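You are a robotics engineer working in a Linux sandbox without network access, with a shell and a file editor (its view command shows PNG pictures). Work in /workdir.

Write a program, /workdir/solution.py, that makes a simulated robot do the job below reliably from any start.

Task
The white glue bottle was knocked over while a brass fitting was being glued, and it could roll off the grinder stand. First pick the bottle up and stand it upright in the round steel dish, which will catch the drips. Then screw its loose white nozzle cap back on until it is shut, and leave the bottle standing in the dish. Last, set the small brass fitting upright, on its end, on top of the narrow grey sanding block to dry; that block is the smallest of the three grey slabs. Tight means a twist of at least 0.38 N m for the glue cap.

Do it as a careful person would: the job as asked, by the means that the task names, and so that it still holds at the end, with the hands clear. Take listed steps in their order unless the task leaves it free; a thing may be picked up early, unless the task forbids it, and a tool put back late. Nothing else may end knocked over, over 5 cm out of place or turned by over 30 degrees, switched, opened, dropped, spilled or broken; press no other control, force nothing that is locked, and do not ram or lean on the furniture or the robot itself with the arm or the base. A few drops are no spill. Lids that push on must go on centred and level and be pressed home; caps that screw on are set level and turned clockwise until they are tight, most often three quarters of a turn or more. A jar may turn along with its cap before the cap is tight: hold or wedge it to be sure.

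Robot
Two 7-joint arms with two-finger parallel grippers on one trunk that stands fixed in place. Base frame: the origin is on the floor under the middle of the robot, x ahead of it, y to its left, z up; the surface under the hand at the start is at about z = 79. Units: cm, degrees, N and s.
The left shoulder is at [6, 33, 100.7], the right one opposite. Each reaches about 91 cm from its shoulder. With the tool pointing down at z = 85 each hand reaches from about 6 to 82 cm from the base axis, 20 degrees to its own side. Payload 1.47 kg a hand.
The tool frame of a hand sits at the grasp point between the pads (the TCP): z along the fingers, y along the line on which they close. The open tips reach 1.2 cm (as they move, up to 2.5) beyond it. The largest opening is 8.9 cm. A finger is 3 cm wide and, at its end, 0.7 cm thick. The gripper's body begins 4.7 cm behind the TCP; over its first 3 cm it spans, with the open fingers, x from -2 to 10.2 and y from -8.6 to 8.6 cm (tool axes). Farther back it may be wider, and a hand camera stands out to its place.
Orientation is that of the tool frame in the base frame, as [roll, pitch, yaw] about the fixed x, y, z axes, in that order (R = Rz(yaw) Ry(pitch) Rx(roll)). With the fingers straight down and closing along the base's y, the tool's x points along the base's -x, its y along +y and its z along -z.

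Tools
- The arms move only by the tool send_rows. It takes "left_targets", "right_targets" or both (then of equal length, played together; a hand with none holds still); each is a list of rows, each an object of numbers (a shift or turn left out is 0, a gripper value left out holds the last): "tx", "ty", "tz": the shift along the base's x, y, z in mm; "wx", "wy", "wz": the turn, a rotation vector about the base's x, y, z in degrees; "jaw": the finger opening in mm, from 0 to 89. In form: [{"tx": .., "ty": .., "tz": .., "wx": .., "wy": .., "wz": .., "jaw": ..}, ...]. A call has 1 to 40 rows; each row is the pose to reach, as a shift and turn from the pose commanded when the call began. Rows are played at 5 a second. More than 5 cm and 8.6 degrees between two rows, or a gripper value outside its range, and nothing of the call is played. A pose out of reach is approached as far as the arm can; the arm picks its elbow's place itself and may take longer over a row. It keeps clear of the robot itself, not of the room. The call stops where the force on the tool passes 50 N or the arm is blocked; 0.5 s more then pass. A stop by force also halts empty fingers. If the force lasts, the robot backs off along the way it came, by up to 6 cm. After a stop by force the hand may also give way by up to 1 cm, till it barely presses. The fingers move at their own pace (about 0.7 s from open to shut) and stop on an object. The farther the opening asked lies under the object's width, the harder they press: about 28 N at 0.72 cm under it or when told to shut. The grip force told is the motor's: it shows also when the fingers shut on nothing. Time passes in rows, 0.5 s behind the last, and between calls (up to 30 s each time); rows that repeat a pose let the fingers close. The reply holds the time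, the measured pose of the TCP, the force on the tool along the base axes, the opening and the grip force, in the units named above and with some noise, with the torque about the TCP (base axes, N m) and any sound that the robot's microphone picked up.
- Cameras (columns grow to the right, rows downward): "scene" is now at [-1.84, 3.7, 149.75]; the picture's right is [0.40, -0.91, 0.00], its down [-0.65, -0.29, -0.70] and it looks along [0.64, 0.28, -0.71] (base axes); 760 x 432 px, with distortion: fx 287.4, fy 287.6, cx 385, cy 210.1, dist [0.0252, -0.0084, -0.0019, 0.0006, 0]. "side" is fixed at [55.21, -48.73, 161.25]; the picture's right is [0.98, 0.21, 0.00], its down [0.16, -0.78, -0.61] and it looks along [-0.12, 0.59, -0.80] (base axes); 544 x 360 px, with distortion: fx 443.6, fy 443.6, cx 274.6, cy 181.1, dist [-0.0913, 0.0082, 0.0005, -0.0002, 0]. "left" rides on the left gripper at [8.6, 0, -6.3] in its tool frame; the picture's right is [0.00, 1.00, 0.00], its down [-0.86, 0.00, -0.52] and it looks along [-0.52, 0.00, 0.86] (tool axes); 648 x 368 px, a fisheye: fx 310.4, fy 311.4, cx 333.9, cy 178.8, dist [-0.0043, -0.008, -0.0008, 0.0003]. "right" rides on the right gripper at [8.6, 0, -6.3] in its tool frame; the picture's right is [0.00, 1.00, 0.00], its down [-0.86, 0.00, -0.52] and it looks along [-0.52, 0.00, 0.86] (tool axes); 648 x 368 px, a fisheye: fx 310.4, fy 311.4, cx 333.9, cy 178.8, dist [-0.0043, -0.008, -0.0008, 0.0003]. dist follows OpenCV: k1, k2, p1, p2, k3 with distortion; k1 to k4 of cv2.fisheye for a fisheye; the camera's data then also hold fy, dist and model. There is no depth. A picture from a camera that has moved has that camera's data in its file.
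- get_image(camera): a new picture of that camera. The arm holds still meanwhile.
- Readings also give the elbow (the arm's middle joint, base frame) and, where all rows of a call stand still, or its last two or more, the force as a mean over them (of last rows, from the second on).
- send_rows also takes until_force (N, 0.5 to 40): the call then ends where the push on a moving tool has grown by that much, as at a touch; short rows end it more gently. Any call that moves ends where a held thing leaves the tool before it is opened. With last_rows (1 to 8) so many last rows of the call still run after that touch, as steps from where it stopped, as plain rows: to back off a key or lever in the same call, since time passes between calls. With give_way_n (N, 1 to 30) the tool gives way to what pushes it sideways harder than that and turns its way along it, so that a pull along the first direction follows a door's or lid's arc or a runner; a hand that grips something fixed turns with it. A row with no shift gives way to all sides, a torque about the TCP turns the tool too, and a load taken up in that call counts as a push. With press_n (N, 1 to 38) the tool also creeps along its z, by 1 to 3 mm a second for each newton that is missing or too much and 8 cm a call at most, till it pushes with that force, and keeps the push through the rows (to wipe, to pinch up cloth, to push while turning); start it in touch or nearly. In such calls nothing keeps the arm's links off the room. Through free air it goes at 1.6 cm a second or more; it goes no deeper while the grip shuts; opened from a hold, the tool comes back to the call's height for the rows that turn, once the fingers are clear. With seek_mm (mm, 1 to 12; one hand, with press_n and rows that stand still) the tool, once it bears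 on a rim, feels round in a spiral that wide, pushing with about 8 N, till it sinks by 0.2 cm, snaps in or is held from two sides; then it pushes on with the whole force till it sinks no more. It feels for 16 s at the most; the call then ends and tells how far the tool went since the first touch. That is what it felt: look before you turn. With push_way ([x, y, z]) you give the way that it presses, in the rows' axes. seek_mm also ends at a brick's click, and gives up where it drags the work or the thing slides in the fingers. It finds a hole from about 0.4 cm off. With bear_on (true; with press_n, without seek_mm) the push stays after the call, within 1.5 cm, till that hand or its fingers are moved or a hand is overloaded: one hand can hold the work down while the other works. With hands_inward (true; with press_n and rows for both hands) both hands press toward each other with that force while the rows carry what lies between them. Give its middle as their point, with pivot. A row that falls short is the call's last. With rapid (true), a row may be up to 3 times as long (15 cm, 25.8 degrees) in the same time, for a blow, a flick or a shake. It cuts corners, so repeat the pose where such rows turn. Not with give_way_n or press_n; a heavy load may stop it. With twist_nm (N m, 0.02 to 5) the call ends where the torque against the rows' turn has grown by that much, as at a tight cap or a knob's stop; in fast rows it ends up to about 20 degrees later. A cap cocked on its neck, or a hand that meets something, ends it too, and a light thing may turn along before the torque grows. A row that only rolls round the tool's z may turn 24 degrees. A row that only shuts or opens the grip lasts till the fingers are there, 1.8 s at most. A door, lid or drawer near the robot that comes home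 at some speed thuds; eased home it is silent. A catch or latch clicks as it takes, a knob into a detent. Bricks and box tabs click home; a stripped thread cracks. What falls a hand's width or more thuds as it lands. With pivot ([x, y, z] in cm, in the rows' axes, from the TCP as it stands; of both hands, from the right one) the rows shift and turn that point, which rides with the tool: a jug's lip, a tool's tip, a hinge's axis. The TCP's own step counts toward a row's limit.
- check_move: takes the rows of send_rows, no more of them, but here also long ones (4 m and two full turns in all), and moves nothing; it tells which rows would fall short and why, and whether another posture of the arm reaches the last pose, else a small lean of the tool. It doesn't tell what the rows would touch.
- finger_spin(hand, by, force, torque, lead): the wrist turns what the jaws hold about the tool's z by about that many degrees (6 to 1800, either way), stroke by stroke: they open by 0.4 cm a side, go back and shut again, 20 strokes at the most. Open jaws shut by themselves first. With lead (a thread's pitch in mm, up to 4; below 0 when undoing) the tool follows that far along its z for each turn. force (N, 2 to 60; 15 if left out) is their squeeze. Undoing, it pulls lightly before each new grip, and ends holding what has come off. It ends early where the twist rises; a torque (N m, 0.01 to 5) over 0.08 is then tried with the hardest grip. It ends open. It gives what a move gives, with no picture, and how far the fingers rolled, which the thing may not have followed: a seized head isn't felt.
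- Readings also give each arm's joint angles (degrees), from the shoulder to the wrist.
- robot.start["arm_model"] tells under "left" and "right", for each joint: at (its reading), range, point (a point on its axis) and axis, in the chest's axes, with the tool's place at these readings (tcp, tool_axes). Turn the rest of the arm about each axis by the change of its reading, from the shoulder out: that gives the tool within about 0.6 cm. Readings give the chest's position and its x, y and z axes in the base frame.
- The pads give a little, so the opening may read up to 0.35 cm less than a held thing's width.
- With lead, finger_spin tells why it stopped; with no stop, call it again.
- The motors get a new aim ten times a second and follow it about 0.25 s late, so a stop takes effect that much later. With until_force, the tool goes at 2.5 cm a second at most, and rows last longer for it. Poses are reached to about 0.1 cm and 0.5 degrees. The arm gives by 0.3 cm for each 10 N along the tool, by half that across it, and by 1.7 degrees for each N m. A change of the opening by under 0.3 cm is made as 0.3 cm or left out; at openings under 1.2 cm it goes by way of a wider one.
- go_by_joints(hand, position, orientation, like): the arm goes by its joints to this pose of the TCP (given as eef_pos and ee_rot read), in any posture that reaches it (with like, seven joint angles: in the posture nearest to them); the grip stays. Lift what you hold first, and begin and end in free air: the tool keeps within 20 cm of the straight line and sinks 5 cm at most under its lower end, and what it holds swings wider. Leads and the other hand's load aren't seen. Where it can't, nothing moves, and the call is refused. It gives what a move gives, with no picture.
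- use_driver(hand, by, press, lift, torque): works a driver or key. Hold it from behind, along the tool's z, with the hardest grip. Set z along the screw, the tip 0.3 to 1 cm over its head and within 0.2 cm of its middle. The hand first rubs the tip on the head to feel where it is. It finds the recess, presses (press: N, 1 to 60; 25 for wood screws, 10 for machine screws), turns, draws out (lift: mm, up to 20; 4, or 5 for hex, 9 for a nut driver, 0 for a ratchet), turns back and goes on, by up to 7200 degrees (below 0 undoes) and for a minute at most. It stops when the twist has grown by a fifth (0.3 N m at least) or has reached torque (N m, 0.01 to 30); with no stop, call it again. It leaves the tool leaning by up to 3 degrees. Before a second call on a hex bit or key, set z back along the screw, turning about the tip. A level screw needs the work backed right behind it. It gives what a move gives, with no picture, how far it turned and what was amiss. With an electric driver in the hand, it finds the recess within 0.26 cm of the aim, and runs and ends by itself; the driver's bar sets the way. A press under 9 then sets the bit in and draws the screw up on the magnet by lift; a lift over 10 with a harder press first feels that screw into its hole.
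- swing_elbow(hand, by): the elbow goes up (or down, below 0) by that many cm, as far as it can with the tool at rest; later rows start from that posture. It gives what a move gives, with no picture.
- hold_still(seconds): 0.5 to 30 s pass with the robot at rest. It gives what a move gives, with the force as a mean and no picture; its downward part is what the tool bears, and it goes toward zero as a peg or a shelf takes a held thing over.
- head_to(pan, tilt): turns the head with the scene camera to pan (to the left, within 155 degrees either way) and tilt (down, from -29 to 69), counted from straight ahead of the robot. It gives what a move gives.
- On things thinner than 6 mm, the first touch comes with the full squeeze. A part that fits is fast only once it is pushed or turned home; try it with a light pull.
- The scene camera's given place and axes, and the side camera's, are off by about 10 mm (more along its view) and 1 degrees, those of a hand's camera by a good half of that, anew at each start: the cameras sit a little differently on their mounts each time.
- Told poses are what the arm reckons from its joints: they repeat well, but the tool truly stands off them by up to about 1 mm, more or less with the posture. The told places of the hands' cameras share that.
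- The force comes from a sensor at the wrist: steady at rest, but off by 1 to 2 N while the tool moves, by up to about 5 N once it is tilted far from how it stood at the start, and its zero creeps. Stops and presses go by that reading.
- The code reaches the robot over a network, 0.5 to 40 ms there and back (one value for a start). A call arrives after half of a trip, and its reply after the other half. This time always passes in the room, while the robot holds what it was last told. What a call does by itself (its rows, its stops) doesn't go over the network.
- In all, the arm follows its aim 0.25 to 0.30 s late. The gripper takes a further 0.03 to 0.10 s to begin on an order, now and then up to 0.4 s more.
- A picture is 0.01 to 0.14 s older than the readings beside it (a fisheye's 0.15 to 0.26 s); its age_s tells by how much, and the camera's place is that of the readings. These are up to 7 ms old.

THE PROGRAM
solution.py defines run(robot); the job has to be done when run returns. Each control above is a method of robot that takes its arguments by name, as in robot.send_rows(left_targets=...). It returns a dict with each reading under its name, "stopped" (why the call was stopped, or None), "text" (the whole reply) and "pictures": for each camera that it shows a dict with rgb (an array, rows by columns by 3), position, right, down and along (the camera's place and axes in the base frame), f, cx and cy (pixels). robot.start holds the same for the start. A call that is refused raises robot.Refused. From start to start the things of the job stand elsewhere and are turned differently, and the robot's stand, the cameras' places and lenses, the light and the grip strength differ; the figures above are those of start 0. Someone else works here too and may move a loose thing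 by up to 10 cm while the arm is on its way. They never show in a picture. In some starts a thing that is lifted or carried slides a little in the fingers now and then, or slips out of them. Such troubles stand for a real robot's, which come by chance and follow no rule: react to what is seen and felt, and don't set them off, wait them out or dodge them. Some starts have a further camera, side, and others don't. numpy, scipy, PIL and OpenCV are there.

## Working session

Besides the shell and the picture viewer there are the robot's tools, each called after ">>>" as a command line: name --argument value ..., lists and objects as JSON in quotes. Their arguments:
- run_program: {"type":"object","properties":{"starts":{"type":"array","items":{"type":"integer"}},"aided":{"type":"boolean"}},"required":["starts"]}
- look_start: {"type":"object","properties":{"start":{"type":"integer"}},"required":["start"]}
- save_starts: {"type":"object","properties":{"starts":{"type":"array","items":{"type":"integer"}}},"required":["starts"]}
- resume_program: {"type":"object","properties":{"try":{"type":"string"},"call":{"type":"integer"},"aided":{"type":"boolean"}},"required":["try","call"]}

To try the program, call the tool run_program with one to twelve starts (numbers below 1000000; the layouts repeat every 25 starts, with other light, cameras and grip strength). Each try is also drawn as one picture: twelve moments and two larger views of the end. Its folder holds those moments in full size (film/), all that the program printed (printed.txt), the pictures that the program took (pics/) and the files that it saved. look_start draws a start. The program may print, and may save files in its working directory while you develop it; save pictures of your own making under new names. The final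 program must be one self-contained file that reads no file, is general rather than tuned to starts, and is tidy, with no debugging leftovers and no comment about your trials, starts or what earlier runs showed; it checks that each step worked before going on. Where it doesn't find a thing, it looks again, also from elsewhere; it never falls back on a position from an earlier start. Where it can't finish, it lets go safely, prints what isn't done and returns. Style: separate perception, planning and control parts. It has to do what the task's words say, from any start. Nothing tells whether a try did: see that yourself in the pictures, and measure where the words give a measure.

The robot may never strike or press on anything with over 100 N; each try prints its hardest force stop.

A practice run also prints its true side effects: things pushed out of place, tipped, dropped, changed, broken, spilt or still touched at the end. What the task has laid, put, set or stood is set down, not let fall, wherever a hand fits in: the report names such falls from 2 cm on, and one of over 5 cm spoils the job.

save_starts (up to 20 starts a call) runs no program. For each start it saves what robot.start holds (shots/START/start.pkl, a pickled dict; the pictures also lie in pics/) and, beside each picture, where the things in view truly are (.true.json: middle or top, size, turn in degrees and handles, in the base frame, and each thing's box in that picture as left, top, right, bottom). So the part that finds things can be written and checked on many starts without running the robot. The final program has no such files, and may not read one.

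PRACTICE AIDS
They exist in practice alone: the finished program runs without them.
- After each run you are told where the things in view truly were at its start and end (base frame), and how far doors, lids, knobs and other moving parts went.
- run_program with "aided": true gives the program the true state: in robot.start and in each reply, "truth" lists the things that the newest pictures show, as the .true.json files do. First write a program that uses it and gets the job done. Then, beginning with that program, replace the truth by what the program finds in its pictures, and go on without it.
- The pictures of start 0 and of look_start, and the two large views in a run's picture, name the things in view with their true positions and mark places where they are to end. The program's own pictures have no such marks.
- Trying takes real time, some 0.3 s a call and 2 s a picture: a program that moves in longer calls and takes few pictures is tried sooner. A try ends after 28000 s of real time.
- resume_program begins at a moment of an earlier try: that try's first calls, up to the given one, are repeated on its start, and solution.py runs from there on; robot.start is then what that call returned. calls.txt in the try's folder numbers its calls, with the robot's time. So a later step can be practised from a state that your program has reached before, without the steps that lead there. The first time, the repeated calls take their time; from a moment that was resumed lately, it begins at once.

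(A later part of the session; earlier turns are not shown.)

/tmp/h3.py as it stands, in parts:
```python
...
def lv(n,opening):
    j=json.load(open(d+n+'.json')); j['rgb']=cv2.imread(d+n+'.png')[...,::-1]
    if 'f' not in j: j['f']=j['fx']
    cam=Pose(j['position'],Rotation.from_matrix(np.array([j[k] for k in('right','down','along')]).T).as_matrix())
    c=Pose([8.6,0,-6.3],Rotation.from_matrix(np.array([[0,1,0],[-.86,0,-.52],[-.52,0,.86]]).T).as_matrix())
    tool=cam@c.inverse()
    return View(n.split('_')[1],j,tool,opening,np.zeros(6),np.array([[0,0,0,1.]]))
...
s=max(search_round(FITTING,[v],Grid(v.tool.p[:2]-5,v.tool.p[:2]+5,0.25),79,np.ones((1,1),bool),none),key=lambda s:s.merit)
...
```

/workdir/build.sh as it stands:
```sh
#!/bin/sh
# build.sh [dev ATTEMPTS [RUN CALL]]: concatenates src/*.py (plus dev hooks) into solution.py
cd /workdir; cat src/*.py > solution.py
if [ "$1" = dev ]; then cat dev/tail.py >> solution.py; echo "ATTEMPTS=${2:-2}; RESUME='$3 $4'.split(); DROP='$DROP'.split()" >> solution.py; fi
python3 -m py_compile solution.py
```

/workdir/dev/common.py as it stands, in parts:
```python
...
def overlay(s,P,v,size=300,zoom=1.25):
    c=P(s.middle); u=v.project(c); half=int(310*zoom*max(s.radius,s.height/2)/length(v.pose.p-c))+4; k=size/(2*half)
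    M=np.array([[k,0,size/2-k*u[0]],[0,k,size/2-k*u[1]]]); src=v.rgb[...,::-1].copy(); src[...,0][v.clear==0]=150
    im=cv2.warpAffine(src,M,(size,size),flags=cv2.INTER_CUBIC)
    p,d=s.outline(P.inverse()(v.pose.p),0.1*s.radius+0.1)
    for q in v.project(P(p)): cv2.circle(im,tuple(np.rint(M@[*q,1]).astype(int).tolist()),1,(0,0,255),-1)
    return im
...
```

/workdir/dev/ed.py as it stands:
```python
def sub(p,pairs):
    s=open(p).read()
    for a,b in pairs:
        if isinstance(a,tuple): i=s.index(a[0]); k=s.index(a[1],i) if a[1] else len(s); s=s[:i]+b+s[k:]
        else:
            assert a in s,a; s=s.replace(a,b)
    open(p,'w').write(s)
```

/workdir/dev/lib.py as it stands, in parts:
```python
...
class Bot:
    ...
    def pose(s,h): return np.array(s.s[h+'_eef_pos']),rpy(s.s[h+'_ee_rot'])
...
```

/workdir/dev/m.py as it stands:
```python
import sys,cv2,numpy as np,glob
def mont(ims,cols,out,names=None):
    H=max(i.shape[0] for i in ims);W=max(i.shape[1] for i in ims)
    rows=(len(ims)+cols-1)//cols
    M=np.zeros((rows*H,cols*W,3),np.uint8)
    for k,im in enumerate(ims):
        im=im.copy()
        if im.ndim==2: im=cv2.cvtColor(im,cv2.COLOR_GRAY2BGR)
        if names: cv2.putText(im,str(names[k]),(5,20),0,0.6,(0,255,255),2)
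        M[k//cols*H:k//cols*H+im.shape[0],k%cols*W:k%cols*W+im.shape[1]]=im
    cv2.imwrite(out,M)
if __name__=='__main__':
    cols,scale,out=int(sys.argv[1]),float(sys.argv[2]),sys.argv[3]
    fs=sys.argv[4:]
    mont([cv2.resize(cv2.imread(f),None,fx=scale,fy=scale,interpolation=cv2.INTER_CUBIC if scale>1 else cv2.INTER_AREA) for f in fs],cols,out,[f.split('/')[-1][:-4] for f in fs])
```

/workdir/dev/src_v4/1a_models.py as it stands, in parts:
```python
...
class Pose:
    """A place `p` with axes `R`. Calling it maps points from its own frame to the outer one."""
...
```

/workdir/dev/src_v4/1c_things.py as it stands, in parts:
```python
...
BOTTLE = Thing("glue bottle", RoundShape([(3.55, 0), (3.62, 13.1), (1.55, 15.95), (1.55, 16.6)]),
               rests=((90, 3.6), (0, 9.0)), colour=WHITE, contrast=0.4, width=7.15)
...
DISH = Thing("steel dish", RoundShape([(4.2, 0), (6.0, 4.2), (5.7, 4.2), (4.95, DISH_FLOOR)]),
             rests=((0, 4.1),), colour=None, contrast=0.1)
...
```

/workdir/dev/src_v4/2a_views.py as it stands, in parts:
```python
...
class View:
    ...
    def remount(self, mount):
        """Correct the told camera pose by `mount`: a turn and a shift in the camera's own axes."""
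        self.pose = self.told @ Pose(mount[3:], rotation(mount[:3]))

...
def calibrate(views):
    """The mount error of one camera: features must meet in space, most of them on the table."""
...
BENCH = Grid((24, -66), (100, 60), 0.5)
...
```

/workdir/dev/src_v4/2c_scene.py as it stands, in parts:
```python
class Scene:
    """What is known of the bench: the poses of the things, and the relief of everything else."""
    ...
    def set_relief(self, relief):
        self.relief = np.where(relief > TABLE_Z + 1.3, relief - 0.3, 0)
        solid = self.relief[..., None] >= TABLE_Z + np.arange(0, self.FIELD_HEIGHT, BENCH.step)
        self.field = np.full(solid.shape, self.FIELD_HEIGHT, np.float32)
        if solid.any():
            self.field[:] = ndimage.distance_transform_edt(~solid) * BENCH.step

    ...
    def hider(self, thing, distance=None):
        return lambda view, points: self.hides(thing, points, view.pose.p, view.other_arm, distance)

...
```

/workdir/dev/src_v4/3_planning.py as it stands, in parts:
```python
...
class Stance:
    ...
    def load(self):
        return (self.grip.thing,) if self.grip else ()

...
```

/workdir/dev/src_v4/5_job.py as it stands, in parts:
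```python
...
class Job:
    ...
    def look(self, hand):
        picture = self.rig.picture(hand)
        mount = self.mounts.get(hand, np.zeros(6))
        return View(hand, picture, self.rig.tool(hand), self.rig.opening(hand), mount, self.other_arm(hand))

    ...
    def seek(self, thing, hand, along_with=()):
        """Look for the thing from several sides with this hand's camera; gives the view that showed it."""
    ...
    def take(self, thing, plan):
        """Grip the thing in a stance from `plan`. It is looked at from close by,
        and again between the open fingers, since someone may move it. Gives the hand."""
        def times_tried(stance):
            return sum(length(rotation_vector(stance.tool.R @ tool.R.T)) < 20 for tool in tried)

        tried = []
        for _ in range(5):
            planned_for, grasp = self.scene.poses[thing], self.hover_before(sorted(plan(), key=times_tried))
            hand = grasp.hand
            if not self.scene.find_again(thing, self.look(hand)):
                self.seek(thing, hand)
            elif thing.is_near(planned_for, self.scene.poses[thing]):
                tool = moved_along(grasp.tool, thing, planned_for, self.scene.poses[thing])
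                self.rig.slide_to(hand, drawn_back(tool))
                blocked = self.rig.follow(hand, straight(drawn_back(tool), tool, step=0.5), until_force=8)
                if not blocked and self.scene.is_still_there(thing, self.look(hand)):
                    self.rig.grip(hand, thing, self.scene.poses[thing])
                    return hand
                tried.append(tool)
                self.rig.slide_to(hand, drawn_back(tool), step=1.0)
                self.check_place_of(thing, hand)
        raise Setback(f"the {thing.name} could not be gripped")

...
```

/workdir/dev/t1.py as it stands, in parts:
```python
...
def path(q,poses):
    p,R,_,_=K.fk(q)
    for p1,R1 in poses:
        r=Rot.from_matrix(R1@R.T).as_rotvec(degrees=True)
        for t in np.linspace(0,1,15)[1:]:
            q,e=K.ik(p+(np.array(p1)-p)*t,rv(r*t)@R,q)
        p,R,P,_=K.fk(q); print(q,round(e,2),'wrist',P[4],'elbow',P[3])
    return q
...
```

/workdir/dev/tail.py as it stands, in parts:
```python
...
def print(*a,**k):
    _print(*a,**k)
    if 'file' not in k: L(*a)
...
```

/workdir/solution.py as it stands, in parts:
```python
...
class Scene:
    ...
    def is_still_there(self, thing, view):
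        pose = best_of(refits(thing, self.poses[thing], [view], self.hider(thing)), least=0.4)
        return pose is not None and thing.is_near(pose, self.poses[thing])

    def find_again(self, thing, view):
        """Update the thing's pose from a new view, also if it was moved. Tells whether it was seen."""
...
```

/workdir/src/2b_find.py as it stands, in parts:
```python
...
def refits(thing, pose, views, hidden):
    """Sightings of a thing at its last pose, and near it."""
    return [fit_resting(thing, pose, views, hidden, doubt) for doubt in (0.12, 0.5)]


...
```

View /tmp/a.png

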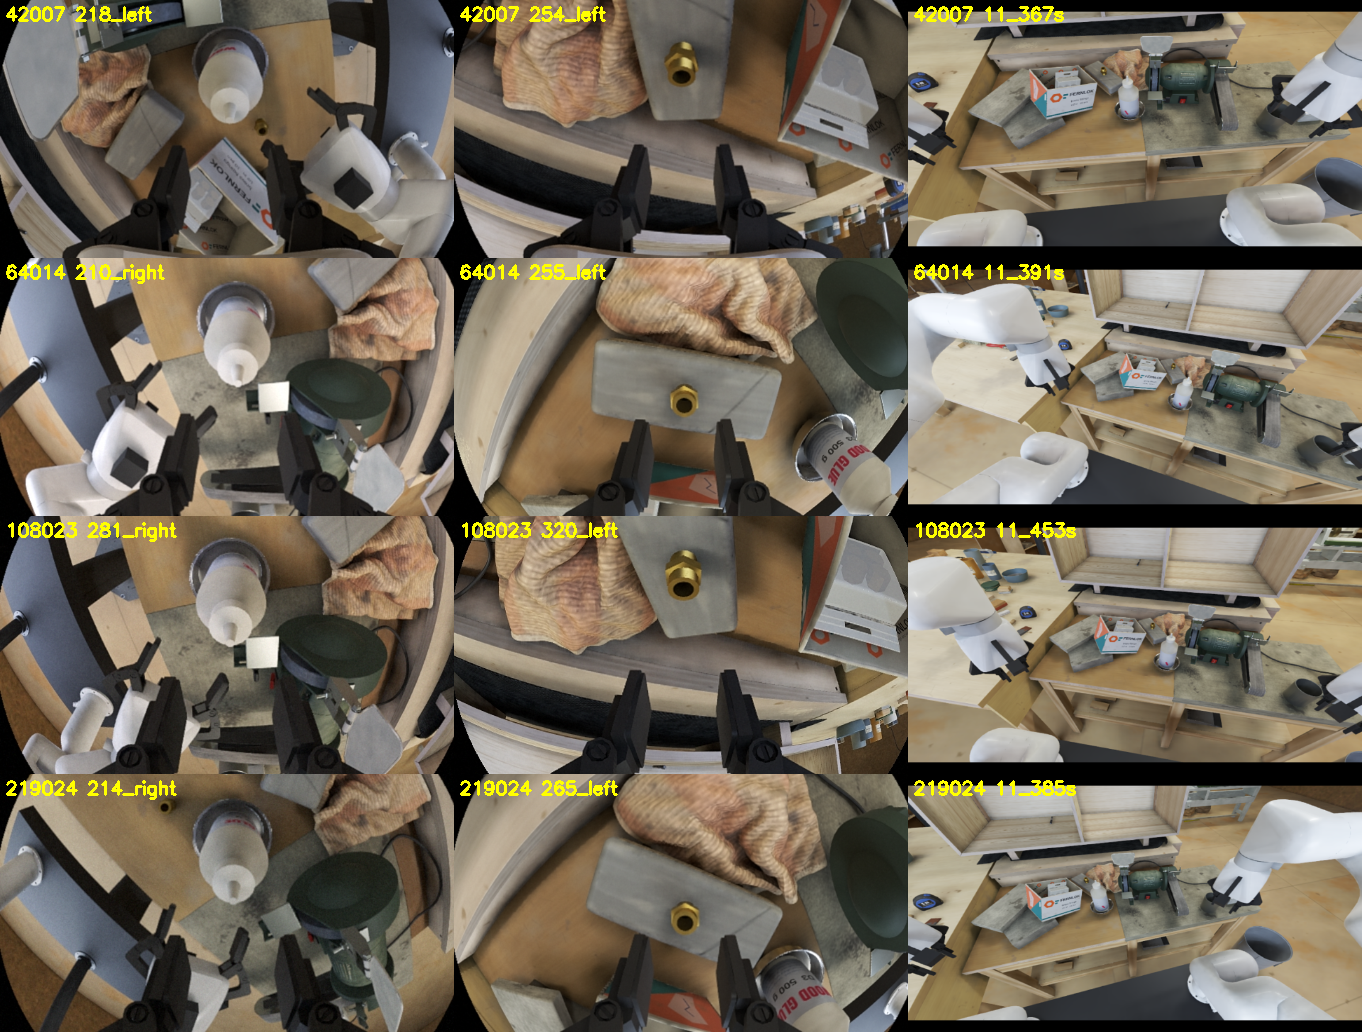

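```bash
cd /workdir/runs/029_start108023/pics && python3 ../../../dev/m.py 4 0.58 /tmp/a.png 135_right.png 137_right.png 165_left.png 174_left.png 182_left.png 190_left.png 200_left.png 211_left.png 220_left.png 229_left.png 237_left.png 242_left.png; for f in 165 174 182 190 200 211 220 229 237 242; do python3 -c "
import json;d=json.load(open('${f}_left.json'));print('$f',d['position'],d['along'])"; done; cut -c1-220 ../calls.txt | sed -n 140,220p | awk '{printf "%s:%s ", $1,substr($4,1,2)} END {print ""}'
```

```text
165 [43.7, -15.46, 89.16] [0.696, 0.6963, 0.1754]
174 [39.85, 26.04, 109.01] [0.3934, -0.6729, -0.6265]
182 [43.76, -15.51, 89.21] [0.6974, 0.696, 0.1706]
190 [39.83, 25.93, 109.08] [0.3913, -0.672, -0.6288]
200 [43.78, -15.62, 89.17] [0.6978, 0.6951, 0.1733]
211 [39.87, 25.87, 109.06] [0.3901, -0.6747, -0.6267]
220 [43.75, -15.6, 89.14] [0.6979, 0.6947, 0.1741]
229 [39.86, 25.89, 109.08] [0.3868, -0.6734, -0.6301]
237 [43.71, -15.66, 89.19] [0.6959, 0.6971, 0.1728]
242 [49.63, -9.66, 85.95] [0.6946, 0.6954, 0.1843]
140:go 141:ho 142:ge 143:go 144:go 145:go 146:go 147:go 148:go 149:ho 150:ge 151:go 152:go 153:go 154:go 155:go 156:ho 157:ge 158:go 159:go 160:go 161:go 162:go 163:ho 164:ge 165:go 166:go 167:go 168:go 169:go 170:go 171:go 172:ho 173:ge 174:go 175:go 176:go 177:go 178:go 179:go 180:go 181:go 182:ho 183:ge 184:go 185:go 186:go 187:go 188:go 189:go 190:ho 191:ge 192:go 193:go 194:go 195:go 196:go 197:go 198:ho 199:ge 200:go 201:go 202:go 203:go 204:go 205:go 206:ho 207:ge 208:se 209:se 210:ho 211:ge 212:se 213:se 214:ho 215:ge 216:se 217:ho 218:se 219:se 220:se 
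```

View /tmp/a.png

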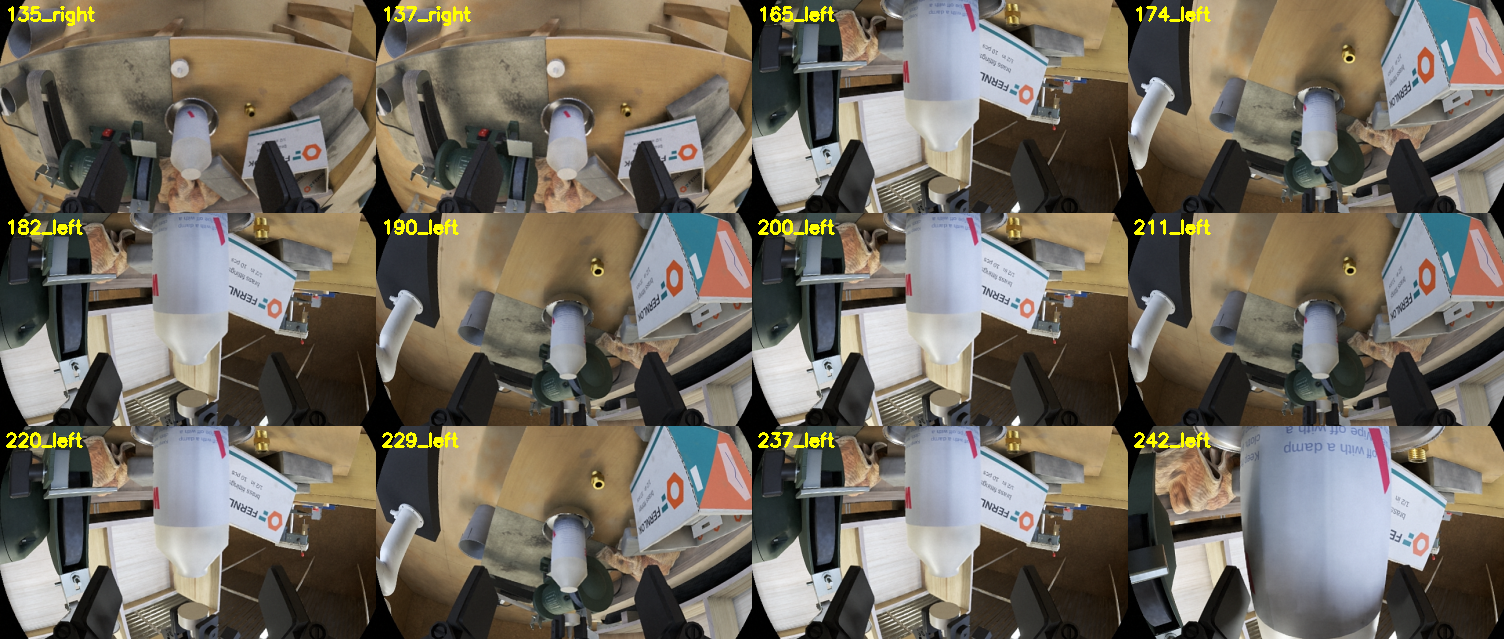

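```bash
cd /workdir && cat > /tmp/h7.py <<'E'
exec(open('/tmp/h3.py').read().split("print(json.load")[0])
d='/workdir/runs/029_start108023/pics/'
ns=[os.path.basename(f)[:-4] for f in sorted(glob.glob(d+'*_left.png'))][1:]
M=calibrate([lv(n,0) for n in ns[:10]]); print(M)
S=Scene(); S.set_relief(np.full(BENCH.shape,79.)); S.poses={BOTTLE:Pose([56.5,-2.8,80.4]),DISH:Pose([56.2,-2.7,79])}
ims=[]
for n in('165_left','174_left','182_left','200_left','220_left','237_left','242_left'):
    v=lv(n,8.9); v.remount(M); R=refits(BOTTLE,S.poses[BOTTLE],[v],S.hider(BOTTLE))
    print(n,[(round(s.merit,2),s.pose.p) for s in R]); 
    if n[:3] in('165','174','242'): ims.append(overlay(BOTTLE.shape,R[0].pose,v,size=420))
mont(ims,3,'/tmp/a.png')
E
python3 /tmp/h7.py; grep -h "find glue bottle" runs/0{18,19,20,21,22,23}*/log.txt | sed 's/.*bottle \(left\|right\) \([A-Za-z]*\) \[\([0-9.]*\).*/\3/' | sort -n | head -12 | tr '\n' ' '; echo; grep -h " still " runs/0{18,19,20,21,22,23}*/log.txt | sed 's/.*still [a-z]* \([a-z]*\) \([A-Za-z]*\) \[\([0-9.]*\).*/\3:\1:\2/' | sort -n | head -14 | tr '\n' ' '
```

```text
[0.14 0.01 0.41 0.35 0.38 0.84]
165_left [(np.float64(0.49), array([56.33, -2.86, 80.4 ])), (np.float64(0.52), array([56.29, -2.89, 80.39]))]
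174_left [(np.float64(0.83), array([56.48, -2.81, 80.4 ])), (np.float64(0.85), array([56.48, -2.81, 80.41]))]
182_left [(np.float64(0.5), array([56.34, -2.86, 80.4 ])), (np.float64(0.48), array([56.3 , -2.9 , 80.39]))]
200_left [(np.float64(0.51), array([56.36, -2.85, 80.4 ])), (np.float64(0.46), array([56.28, -2.91, 80.4 ]))]
220_left [(np.float64(0.49), array([56.36, -2.85, 80.4 ])), (np.float64(0.49), array([56.32, -2.89, 80.38]))]
237_left [(np.float64(0.51), array([56.34, -2.86, 80.4 ])), (np.float64(0.52), array([56.29, -2.9 , 80.4 ]))]
242_left [(np.float64(0.66), array([56.36, -2.82, 80.4 ])), (np.float64(0.64), array([56.36, -2.82, 80.4 ]))]
0.65 0.65 0.67 0.67 0.68 0.7 0.7 0.71 0.73 0.73 0.73 0.73 
0.26:fitting:False 0.55:fitting:True 0.56:fitting:True 0.59:bottle:True 0.59:fitting:True 0.61:fitting:True 0.61:fitting:True 0.61:fitting:True 0.63:fitting:True 0.63:fitting:True 0.64:fitting:True 0.64:fitting:True 0.64:fitting:True 0.65:fitting:True 
```

View /tmp/a.png

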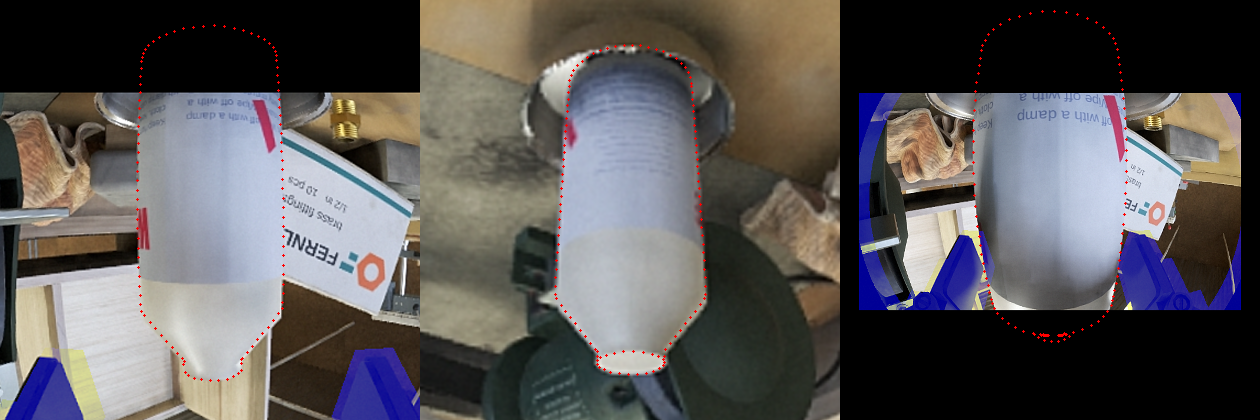

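```bash
cd /workdir/runs && for r in 02[5-9]*; do echo "$r $(ls $r/pics/*.png | grep -v /000 | tail -n +21 | sed 's/.*\/\([0-9]*\)_\(.\).*/\1\2/' | tr '\n' ' ')" | awk '{printf "%s n=%d ",substr($1,10),NF-1; if (NF-1!=17) {for(i=2;i<=NF;i++) printf "%s ",$i}; print ""}'; done
```

```text
1005 n=18 095r 100r 115l 117r 134r 136r 146l 151l 166r 170r 174l 213l 215l 228l 233l 241l 245l 252l 
2110 n=17 
3215 n=17 
4320 n=17 
5531 n=17 
6642 n=17 
7754 n=17 
8868 n=17 
10403 n=17 
20709 n=17 
31612 n=17 
9901 n=17 
42007 n=17 
53013 n=17 
64014 n=20 098r 103r 120l 122r 139r 141r 146r 150r 162l 167l 171r 210r 212r 223l 228l 231l 235l 239l 248l 255l 
75016 n=17 
108023 n=25 098r 103r 117l 120r 135r 137r 143r 148r 165l 174l 182l 190l 200l 211l 220l 229l 237l 242l 246r 281r 283r 298l 303l 312l 320l 
219024 n=20 096r 101r 117l 119r 137r 139r 145r 150r 162l 166l 171r 214r 216r 228l 233l 236l 243l 247l 257l 265l 
86021 n=20 098r 103r 118l 121r 139r 141r 153l 157l 174r 178r 183l 223l 225l 238l 243l 246l 253l 257l 265l 272l 
97022 n=17 
```

```bash
cd /workdir/runs && python3 ../dev/m.py 5 0.45 /tmp/a.png 028_start64014/pics/{223,228,231,235,239}_left.png 029_start219024/pics/{228,233,236,243,247}_left.png 029_start86021/pics/{238,243,246,253,257}_left.png; cd .. && cp -r src dev/src_v5 && python3 - <<'E'
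exec(open('dev/ed.py').read())
sub('src/5_job.py',[
("""        and again between the open fingers, since someone may move it. Gives the hand.\"\"\"""",
 """        and again between the open fingers, since someone may move it. A poor view from close by
        will do once the thing has been seen well from elsewhere. Gives the hand.\"\"\""""),
("""        tried = []
""","""        tried, seen_from_elsewhere = [], False
"""),
("""            hand = grasp.hand
            if not self.scene.find_again(thing, self.look(hand)):
                self.seek(thing, hand)
""","""            hand, view = grasp.hand, self.look(grasp.hand)
            seen = self.scene.find_again(thing, view) or seen_from_elsewhere and self.scene.is_still_there(thing, view)
            if not seen:
                self.seek(thing, hand)
                seen_from_elsewhere = True
""")])
E
./build.sh; awk 'length>120' solution.py | wc -l; md5sum solution.py; sed -n '/    def take(self/,/    def pick_up(/p' solution.py
```

```text
0
bc80b5b12586bdf264f0f9fdc6ce9174  solution.py
    def take(self, thing, plan):
        """Grip the thing in a stance from `plan`. It is looked at from close by,
        and again between the open fingers, since someone may move it. A poor view from close by
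        will do once the thing has been seen well from elsewhere. Gives the hand."""
        def times_tried(stance):
            return sum(length(rotation_vector(stance.tool.R @ tool.R.T)) < 20 for tool in tried)

        tried, seen_from_elsewhere = [], False
        for _ in range(5):
            planned_for, grasp = self.scene.poses[thing], self.hover_before(sorted(plan(), key=times_tried))
            hand, view = grasp.hand, self.look(grasp.hand)
            seen = self.scene.find_again(thing, view) or seen_from_elsewhere and self.scene.is_still_there(thing, view)
            if not seen:
                self.seek(thing, hand)
                seen_from_elsewhere = True
            elif thing.is_near(planned_for, self.scene.poses[thing]):
                tool = moved_along(grasp.tool, thing, planned_for, self.scene.poses[thing])
                self.rig.slide_to(hand, drawn_back(tool))
                blocked = self.rig.follow(hand, straight(drawn_back(tool), tool, step=0.5), until_force=8)
                if not blocked and self.scene.is_still_there(thing, self.look(hand)):
                    self.rig.grip(hand, thing, self.scene.poses[thing])
                    return hand
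                tried.append(tool)
                self.rig.slide_to(hand, drawn_back(tool), step=1.0)
                self.check_place_of(thing, hand)
        raise Setback(f"the {thing.name} could not be gripped")

    def pick_up(self, thing, plan):
```

View /tmp/a.png

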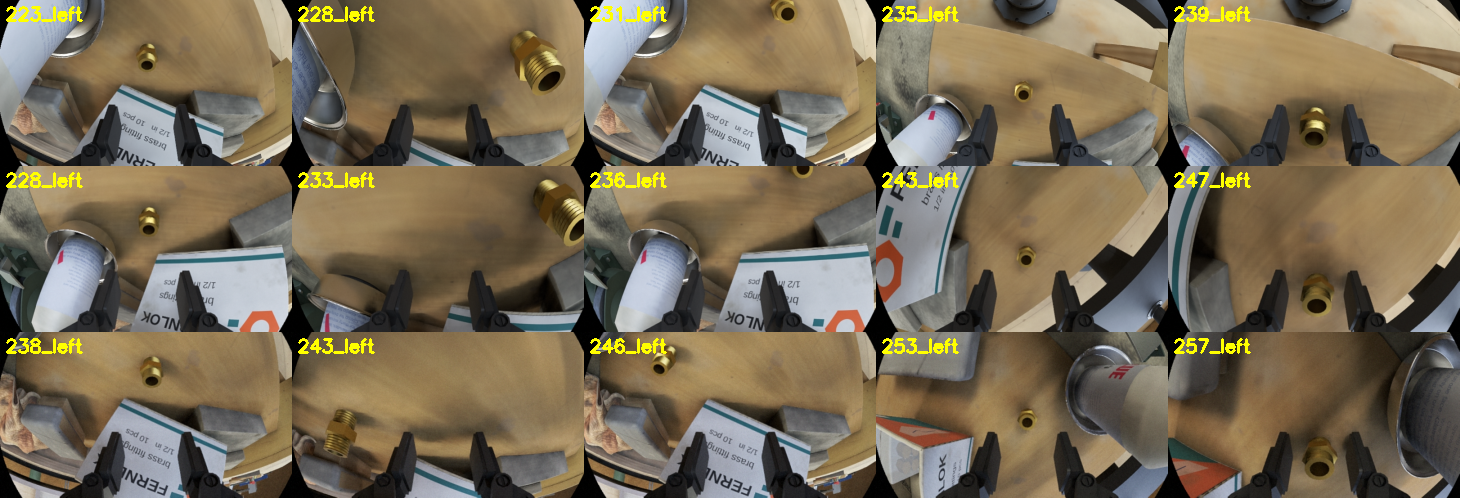

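>>> run_program --starts '[108023,300000,411048,522511]'

```text
start 108023: the program ran to its end; ended at 392 s after 239 calls; force stops 0; side effects: none; picture: runs/030_start108023/film.png
truly, at the start (base frame, cm): wood glue bottle middle [44.3, 15.1, 82.6], turned -90.0 degrees; steel parts dish middle [56.2, -2.7, 81.1], turned 93.0 degrees; brass fitting middle [55.0, 11.0, 80.6], turned -90.0 degrees; grey sanding block middle [78.2, 6.6, 84.0], turned -145.0 degrees; glue cap middle [45.0, -5.0, 81.1], turned -90.0 degrees; tool rest middle [58.6, -13.5, 88.0], slid to 0.0 (shut 0.0, open 2.2); tool rest clamp knob middle [57.7, -17.1, 87.1], turned to 180.0 degrees (shut 0.0, open 180.0); eye shield middle [67.0, -13.4, 106.1], turned to 0.0 degrees (shut 100.0, open 0.0); belt roller middle [42.9, -35.3, 87.9], turned to 0.0 degrees (shut 0.0, open 360.0); fittings box middle [65.2, 21.6, 89.0], turned -57.0 degrees; grinding wheel middle [69.2, -13.7, 89.7], turned to 0.0 degrees (shut 0.0, open 360.0); grinder switch middle [60.7, -24.5, 82.1], turned to -14.0 degrees (shut -14.0, open 14.0); concrete paver middle [62.4, 38.7, 81.5], turned -57.0 degrees; clear fittings pack middle [71.1, 21.1, 86.8], turned -57.0 degrees; grey lapping stone middle [68.5, 42.7, 85.5], turned -31.0 degrees
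truly, at the end (base frame, cm): wood glue bottle middle [56.4, -2.9, 88.7], turned 152.0 degrees; steel parts dish middle [56.2, -2.7, 81.1], turned 93.0 degrees; brass fitting middle [75.1, 4.6, 87.6], turned -66.0 degrees; grey sanding block middle [78.2, 6.6, 84.0], turned -145.0 degrees; belt roller middle [42.9, -35.3, 87.9], turned to 0.0 degrees (shut 0.0, open 360.0); quench pot middle [47.0, -55.0, 83.5], turned -90.0 degrees
truly, parts that move: tool rest slides from 0 (shut) to 22 (open) mm: 0 at the start, 0 to 0 on the way, 0 at the end; tool rest clamp knob turns from 0 (shut) to 180 (open) degrees: 180 at the start, 180 to 180 on the way, 180 at the end; eye shield turns from 100 (shut) to 0 (open) degrees: 0 at the start, 0 to 0 on the way, 0 at the end; belt roller turns from 0 (shut) to 360 (open) degrees: 0 at the start, 0 to 0 on the way, 0 at the end; grinding wheel turns from 0 (shut) to 360 (open) degrees: 0 at the start, 0 to 0 on the way, 0 at the end; grinder switch turns from -14 (shut) to 14 (open) degrees: -14 at the start, -14 to -14 on the way, -14 at the end
done: stand the glue bottle in the dish
cap tightened to 0.53 N m
done: screw the cap on
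done: stand the brass fitting on the block

start 300000: the program ran to its end; ended at 358 s after 218 calls; force stops 0; side effects: none; picture: runs/030_start300000/film.png
truly, at the start (base frame, cm): wood glue bottle middle [39.3, 10.1, 82.6], turned -90.0 degrees; steel parts dish middle [52.9, -10.7, 81.1], turned -174.0 degrees; brass fitting middle [50.0, 6.0, 80.6], turned -90.0 degrees; grey sanding block middle [73.2, 1.6, 84.0], turned -145.0 degrees; fittings box middle [60.2, 16.6, 89.0], turned -57.0 degrees; eye shield middle [62.0, -18.4, 106.1], turned to 0.0 degrees (shut 100.0, open 0.0); tool rest middle [53.6, -18.5, 88.0], slid to 0.0 (shut 0.0, open 2.2); glue cap middle [40.0, -10.0, 81.1], turned -90.0 degrees; tool rest clamp knob middle [52.7, -22.1, 87.1], turned to 180.0 degrees (shut 0.0, open 180.0); concrete paver middle [57.4, 33.7, 81.5], turned -57.0 degrees; clear fittings pack middle [66.1, 16.1, 86.8], turned -57.0 degrees; grey lapping stone middle [63.5, 37.7, 85.5], turned -31.0 degrees; grinding wheel middle [64.2, -18.7, 89.7], turned to 0.0 degrees (shut 0.0, open 360.0); belt roller middle [37.9, -40.3, 87.9], turned to 0.0 degrees (shut 0.0, open 360.0); grinder switch middle [55.7, -29.5, 82.1], turned to -14.0 degrees (shut -14.0, open 14.0); wide pine packer middle [73.2, 1.8, 80.5], turned -145.0 degrees
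truly, at the end (base frame, cm): wood glue bottle middle [52.3, -10.9, 88.7], turned 152.0 degrees; steel parts dish middle [52.9, -10.7, 81.1], turned -174.0 degrees; brass fitting middle [72.8, 1.3, 87.6], turned -104.0 degrees; grey sanding block middle [73.2, 1.6, 84.0], turned -145.0 degrees; belt roller middle [37.9, -40.3, 87.9], turned to 0.0 degrees (shut 0.0, open 360.0); tool rest clamp knob middle [52.7, -22.1, 87.1], turned to 180.0 degrees (shut 0.0, open 180.0); glue cap middle [52.3, -10.9, 99.2], turned -3.0 degrees; quench pot middle [42.0, -60.0, 83.5], turned -90.0 degrees; tool rest middle [53.6, -18.5, 88.0], slid to 0.0 (shut 0.0, open 2.2); eye shield middle [62.0, -18.4, 106.1], turned to 0.0 degrees (shut 100.0, open 0.0); rusty steel wedge middle [51.5, 64.0, 90.7], turned -12.0 degrees
truly, parts that move: eye shield turns from 100 (shut) to 0 (open) degrees: 0 at the start, 0 to 0 on the way, 0 at the end; tool rest slides from 0 (shut) to 22 (open) mm: 0 at the start, 0 to 0 on the way, 0 at the end; tool rest clamp knob turns from 0 (shut) to 180 (open) degrees: 180 at the start, 180 to 180 on the way, 180 at the end; grinding wheel turns from 0 (shut) to 360 (open) degrees: 0 at the start, 0 to 0 on the way, 0 at the end; belt roller turns from 0 (shut) to 360 (open) degrees: 0 at the start, 0 to 0 on the way, 0 at the end; grinder switch turns from -14 (shut) to 14 (open) degrees: -14 at the start, -14 to -14 on the way, -14 at the end
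done: stand the glue bottle in the dish
cap tightened to 0.51 N m
done: screw the cap on
done: stand the brass fitting on the block

start 411048: the program ran to its end; ended at 373 s after 225 calls; force stops 0; side effects: none; picture: runs/030_start411048/film.png
truly, at the start (base frame, cm): wood glue bottle middle [44.3, 15.1, 82.6], turned -90.0 degrees; steel parts dish middle [56.2, -2.7, 81.1], turned 93.0 degrees; brass fitting middle [55.0, 11.0, 80.6], turned -90.0 degrees; grey sanding block middle [78.2, 6.6, 84.0], turned -145.0 degrees; tool rest middle [58.6, -13.5, 88.0], slid to 0.0 (shut 0.0, open 2.2); eye shield middle [67.0, -13.4, 106.1], turned to 0.0 degrees (shut 100.0, open 0.0); tool rest clamp knob middle [57.7, -17.1, 87.1], turned to 180.0 degrees (shut 0.0, open 180.0); glue cap middle [45.0, -5.0, 81.1], turned -90.0 degrees; belt roller middle [42.9, -35.3, 87.9], turned to 0.0 degrees (shut 0.0, open 360.0); grinding wheel middle [69.2, -13.7, 89.7], turned to 0.0 degrees (shut 0.0, open 360.0); grinder switch middle [60.7, -24.5, 82.1], turned to -14.0 degrees (shut -14.0, open 14.0); fittings box middle [65.2, 21.6, 89.0], turned -57.0 degrees; concrete paver middle [62.4, 38.7, 81.5], turned -57.0 degrees; clear fittings pack middle [71.1, 21.1, 86.8], turned -57.0 degrees; grey lapping stone middle [68.5, 42.7, 85.5], turned -31.0 degrees
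truly, at the end (base frame, cm): wood glue bottle middle [55.8, -2.8, 88.7], turned 165.0 degrees; steel parts dish middle [56.2, -2.7, 81.1], turned 93.0 degrees; brass fitting middle [77.8, 6.5, 87.6], turned -115.0 degrees; grey sanding block middle [78.2, 6.6, 84.0], turned -145.0 degrees; belt roller middle [42.9, -35.3, 87.9], turned to 0.0 degrees (shut 0.0, open 360.0); quench pot middle [47.0, -55.0, 83.5], turned -90.0 degrees
truly, parts that move: tool rest slides from 0 (shut) to 22 (open) mm: 0 at the start, 0 to 0 on the way, 0 at the end; eye shield turns from 100 (shut) to 0 (open) degrees: 0 at the start, 0 to 0 on the way, 0 at the end; tool rest clamp knob turns from 0 (shut) to 180 (open) degrees: 180 at the start, 180 to 180 on the way, 180 at the end; belt roller turns from 0 (shut) to 360 (open) degrees: 0 at the start, 0 to 0 on the way, 0 at the end; grinding wheel turns from 0 (shut) to 360 (open) degrees: 0 at the start, 0 to 0 on the way, 0 at the end; grinder switch turns from -14 (shut) to 14 (open) degrees: -14 at the start, -14 to -14 on the way, -14 at the end
done: stand the glue bottle in the dish
cap tightened to 0.55 N m
done: screw the cap on
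done: stand the brass fitting on the block

start 522511: the program ran to its end; ended at 356 s after 215 calls; force stops 0; side effects: none; picture: runs/030_start522511/film.png
truly, at the start (base frame, cm): wood glue bottle middle [44.3, 10.1, 82.6], turned -90.0 degrees; steel parts dish middle [56.8, -11.3, 81.1], turned -173.0 degrees; brass fitting middle [55.0, 6.0, 80.6], turned -90.0 degrees; grey sanding block middle [78.2, 1.6, 84.0], turned -145.0 degrees; eye shield middle [67.0, -18.4, 106.1], turned to 0.0 degrees (shut 100.0, open 0.0); tool rest middle [58.6, -18.5, 88.0], slid to 0.0 (shut 0.0, open 2.2); tool rest clamp knob middle [57.7, -22.1, 87.1], turned to 180.0 degrees (shut 0.0, open 180.0); belt roller middle [42.9, -40.3, 87.9], turned to 0.0 degrees (shut 0.0, open 360.0); glue cap middle [45.0, -10.0, 81.1], turned -90.0 degrees; grinding wheel middle [69.2, -18.7, 89.7], turned to 0.0 degrees (shut 0.0, open 360.0); fittings box middle [65.2, 16.6, 89.0], turned -57.0 degrees; grinder switch middle [60.7, -29.5, 82.1], turned to -14.0 degrees (shut -14.0, open 14.0); concrete paver middle [62.4, 33.7, 81.5], turned -57.0 degrees; grey lapping stone middle [68.5, 37.7, 85.5], turned -31.0 degrees; clear fittings pack middle [71.1, 16.1, 86.8], turned -57.0 degrees
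truly, at the end (base frame, cm): wood glue bottle middle [57.1, -10.8, 88.7], turned 153.0 degrees; steel parts dish middle [56.8, -11.3, 81.1], turned -173.0 degrees; brass fitting middle [75.3, -0.1, 87.6], turned -88.0 degrees; grey sanding block middle [78.2, 1.6, 84.0], turned -145.0 degrees; belt roller middle [42.9, -40.3, 87.9], turned to 0.0 degrees (shut 0.0, open 360.0); quench pot middle [47.0, -60.0, 83.5], turned -90.0 degrees
truly, parts that move: eye shield turns from 100 (shut) to 0 (open) degrees: 0 at the start, 0 to 0 on the way, 0 at the end; tool rest slides from 0 (shut) to 22 (open) mm: 0 at the start, 0 to 0 on the way, 0 at the end; tool rest clamp knob turns from 0 (shut) to 180 (open) degrees: 180 at the start, 180 to 180 on the way, 180 at the end; belt roller turns from 0 (shut) to 360 (open) degrees: 0 at the start, 0 to 0 on the way, 0 at the end; grinding wheel turns from 0 (shut) to 360 (open) degrees: 0 at the start, 0 to 0 on the way, 0 at the end; grinder switch turns from -14 (shut) to 14 (open) degrees: -14 at the start, -14 to -14 on the way, -14 at the end
done: stand the glue bottle in the dish
cap tightened to 0.52 N m
done: screw the cap on
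done: stand the brass fitting on the block
```

```bash
cd /workdir; cd runs; ls 030_start108023/pics/*.png | grep -v /000 | tail -n +21 | sed 's/.*\/\([0-9]*\)_\(.\).*/\1\2/' | tr '\n' ' '
```

```text
099r 104r 119l 121r 138r 140r 146r 151r 167l 176l 184l 189l 193r 230r 232r 247l 252l 260l 268l 
```

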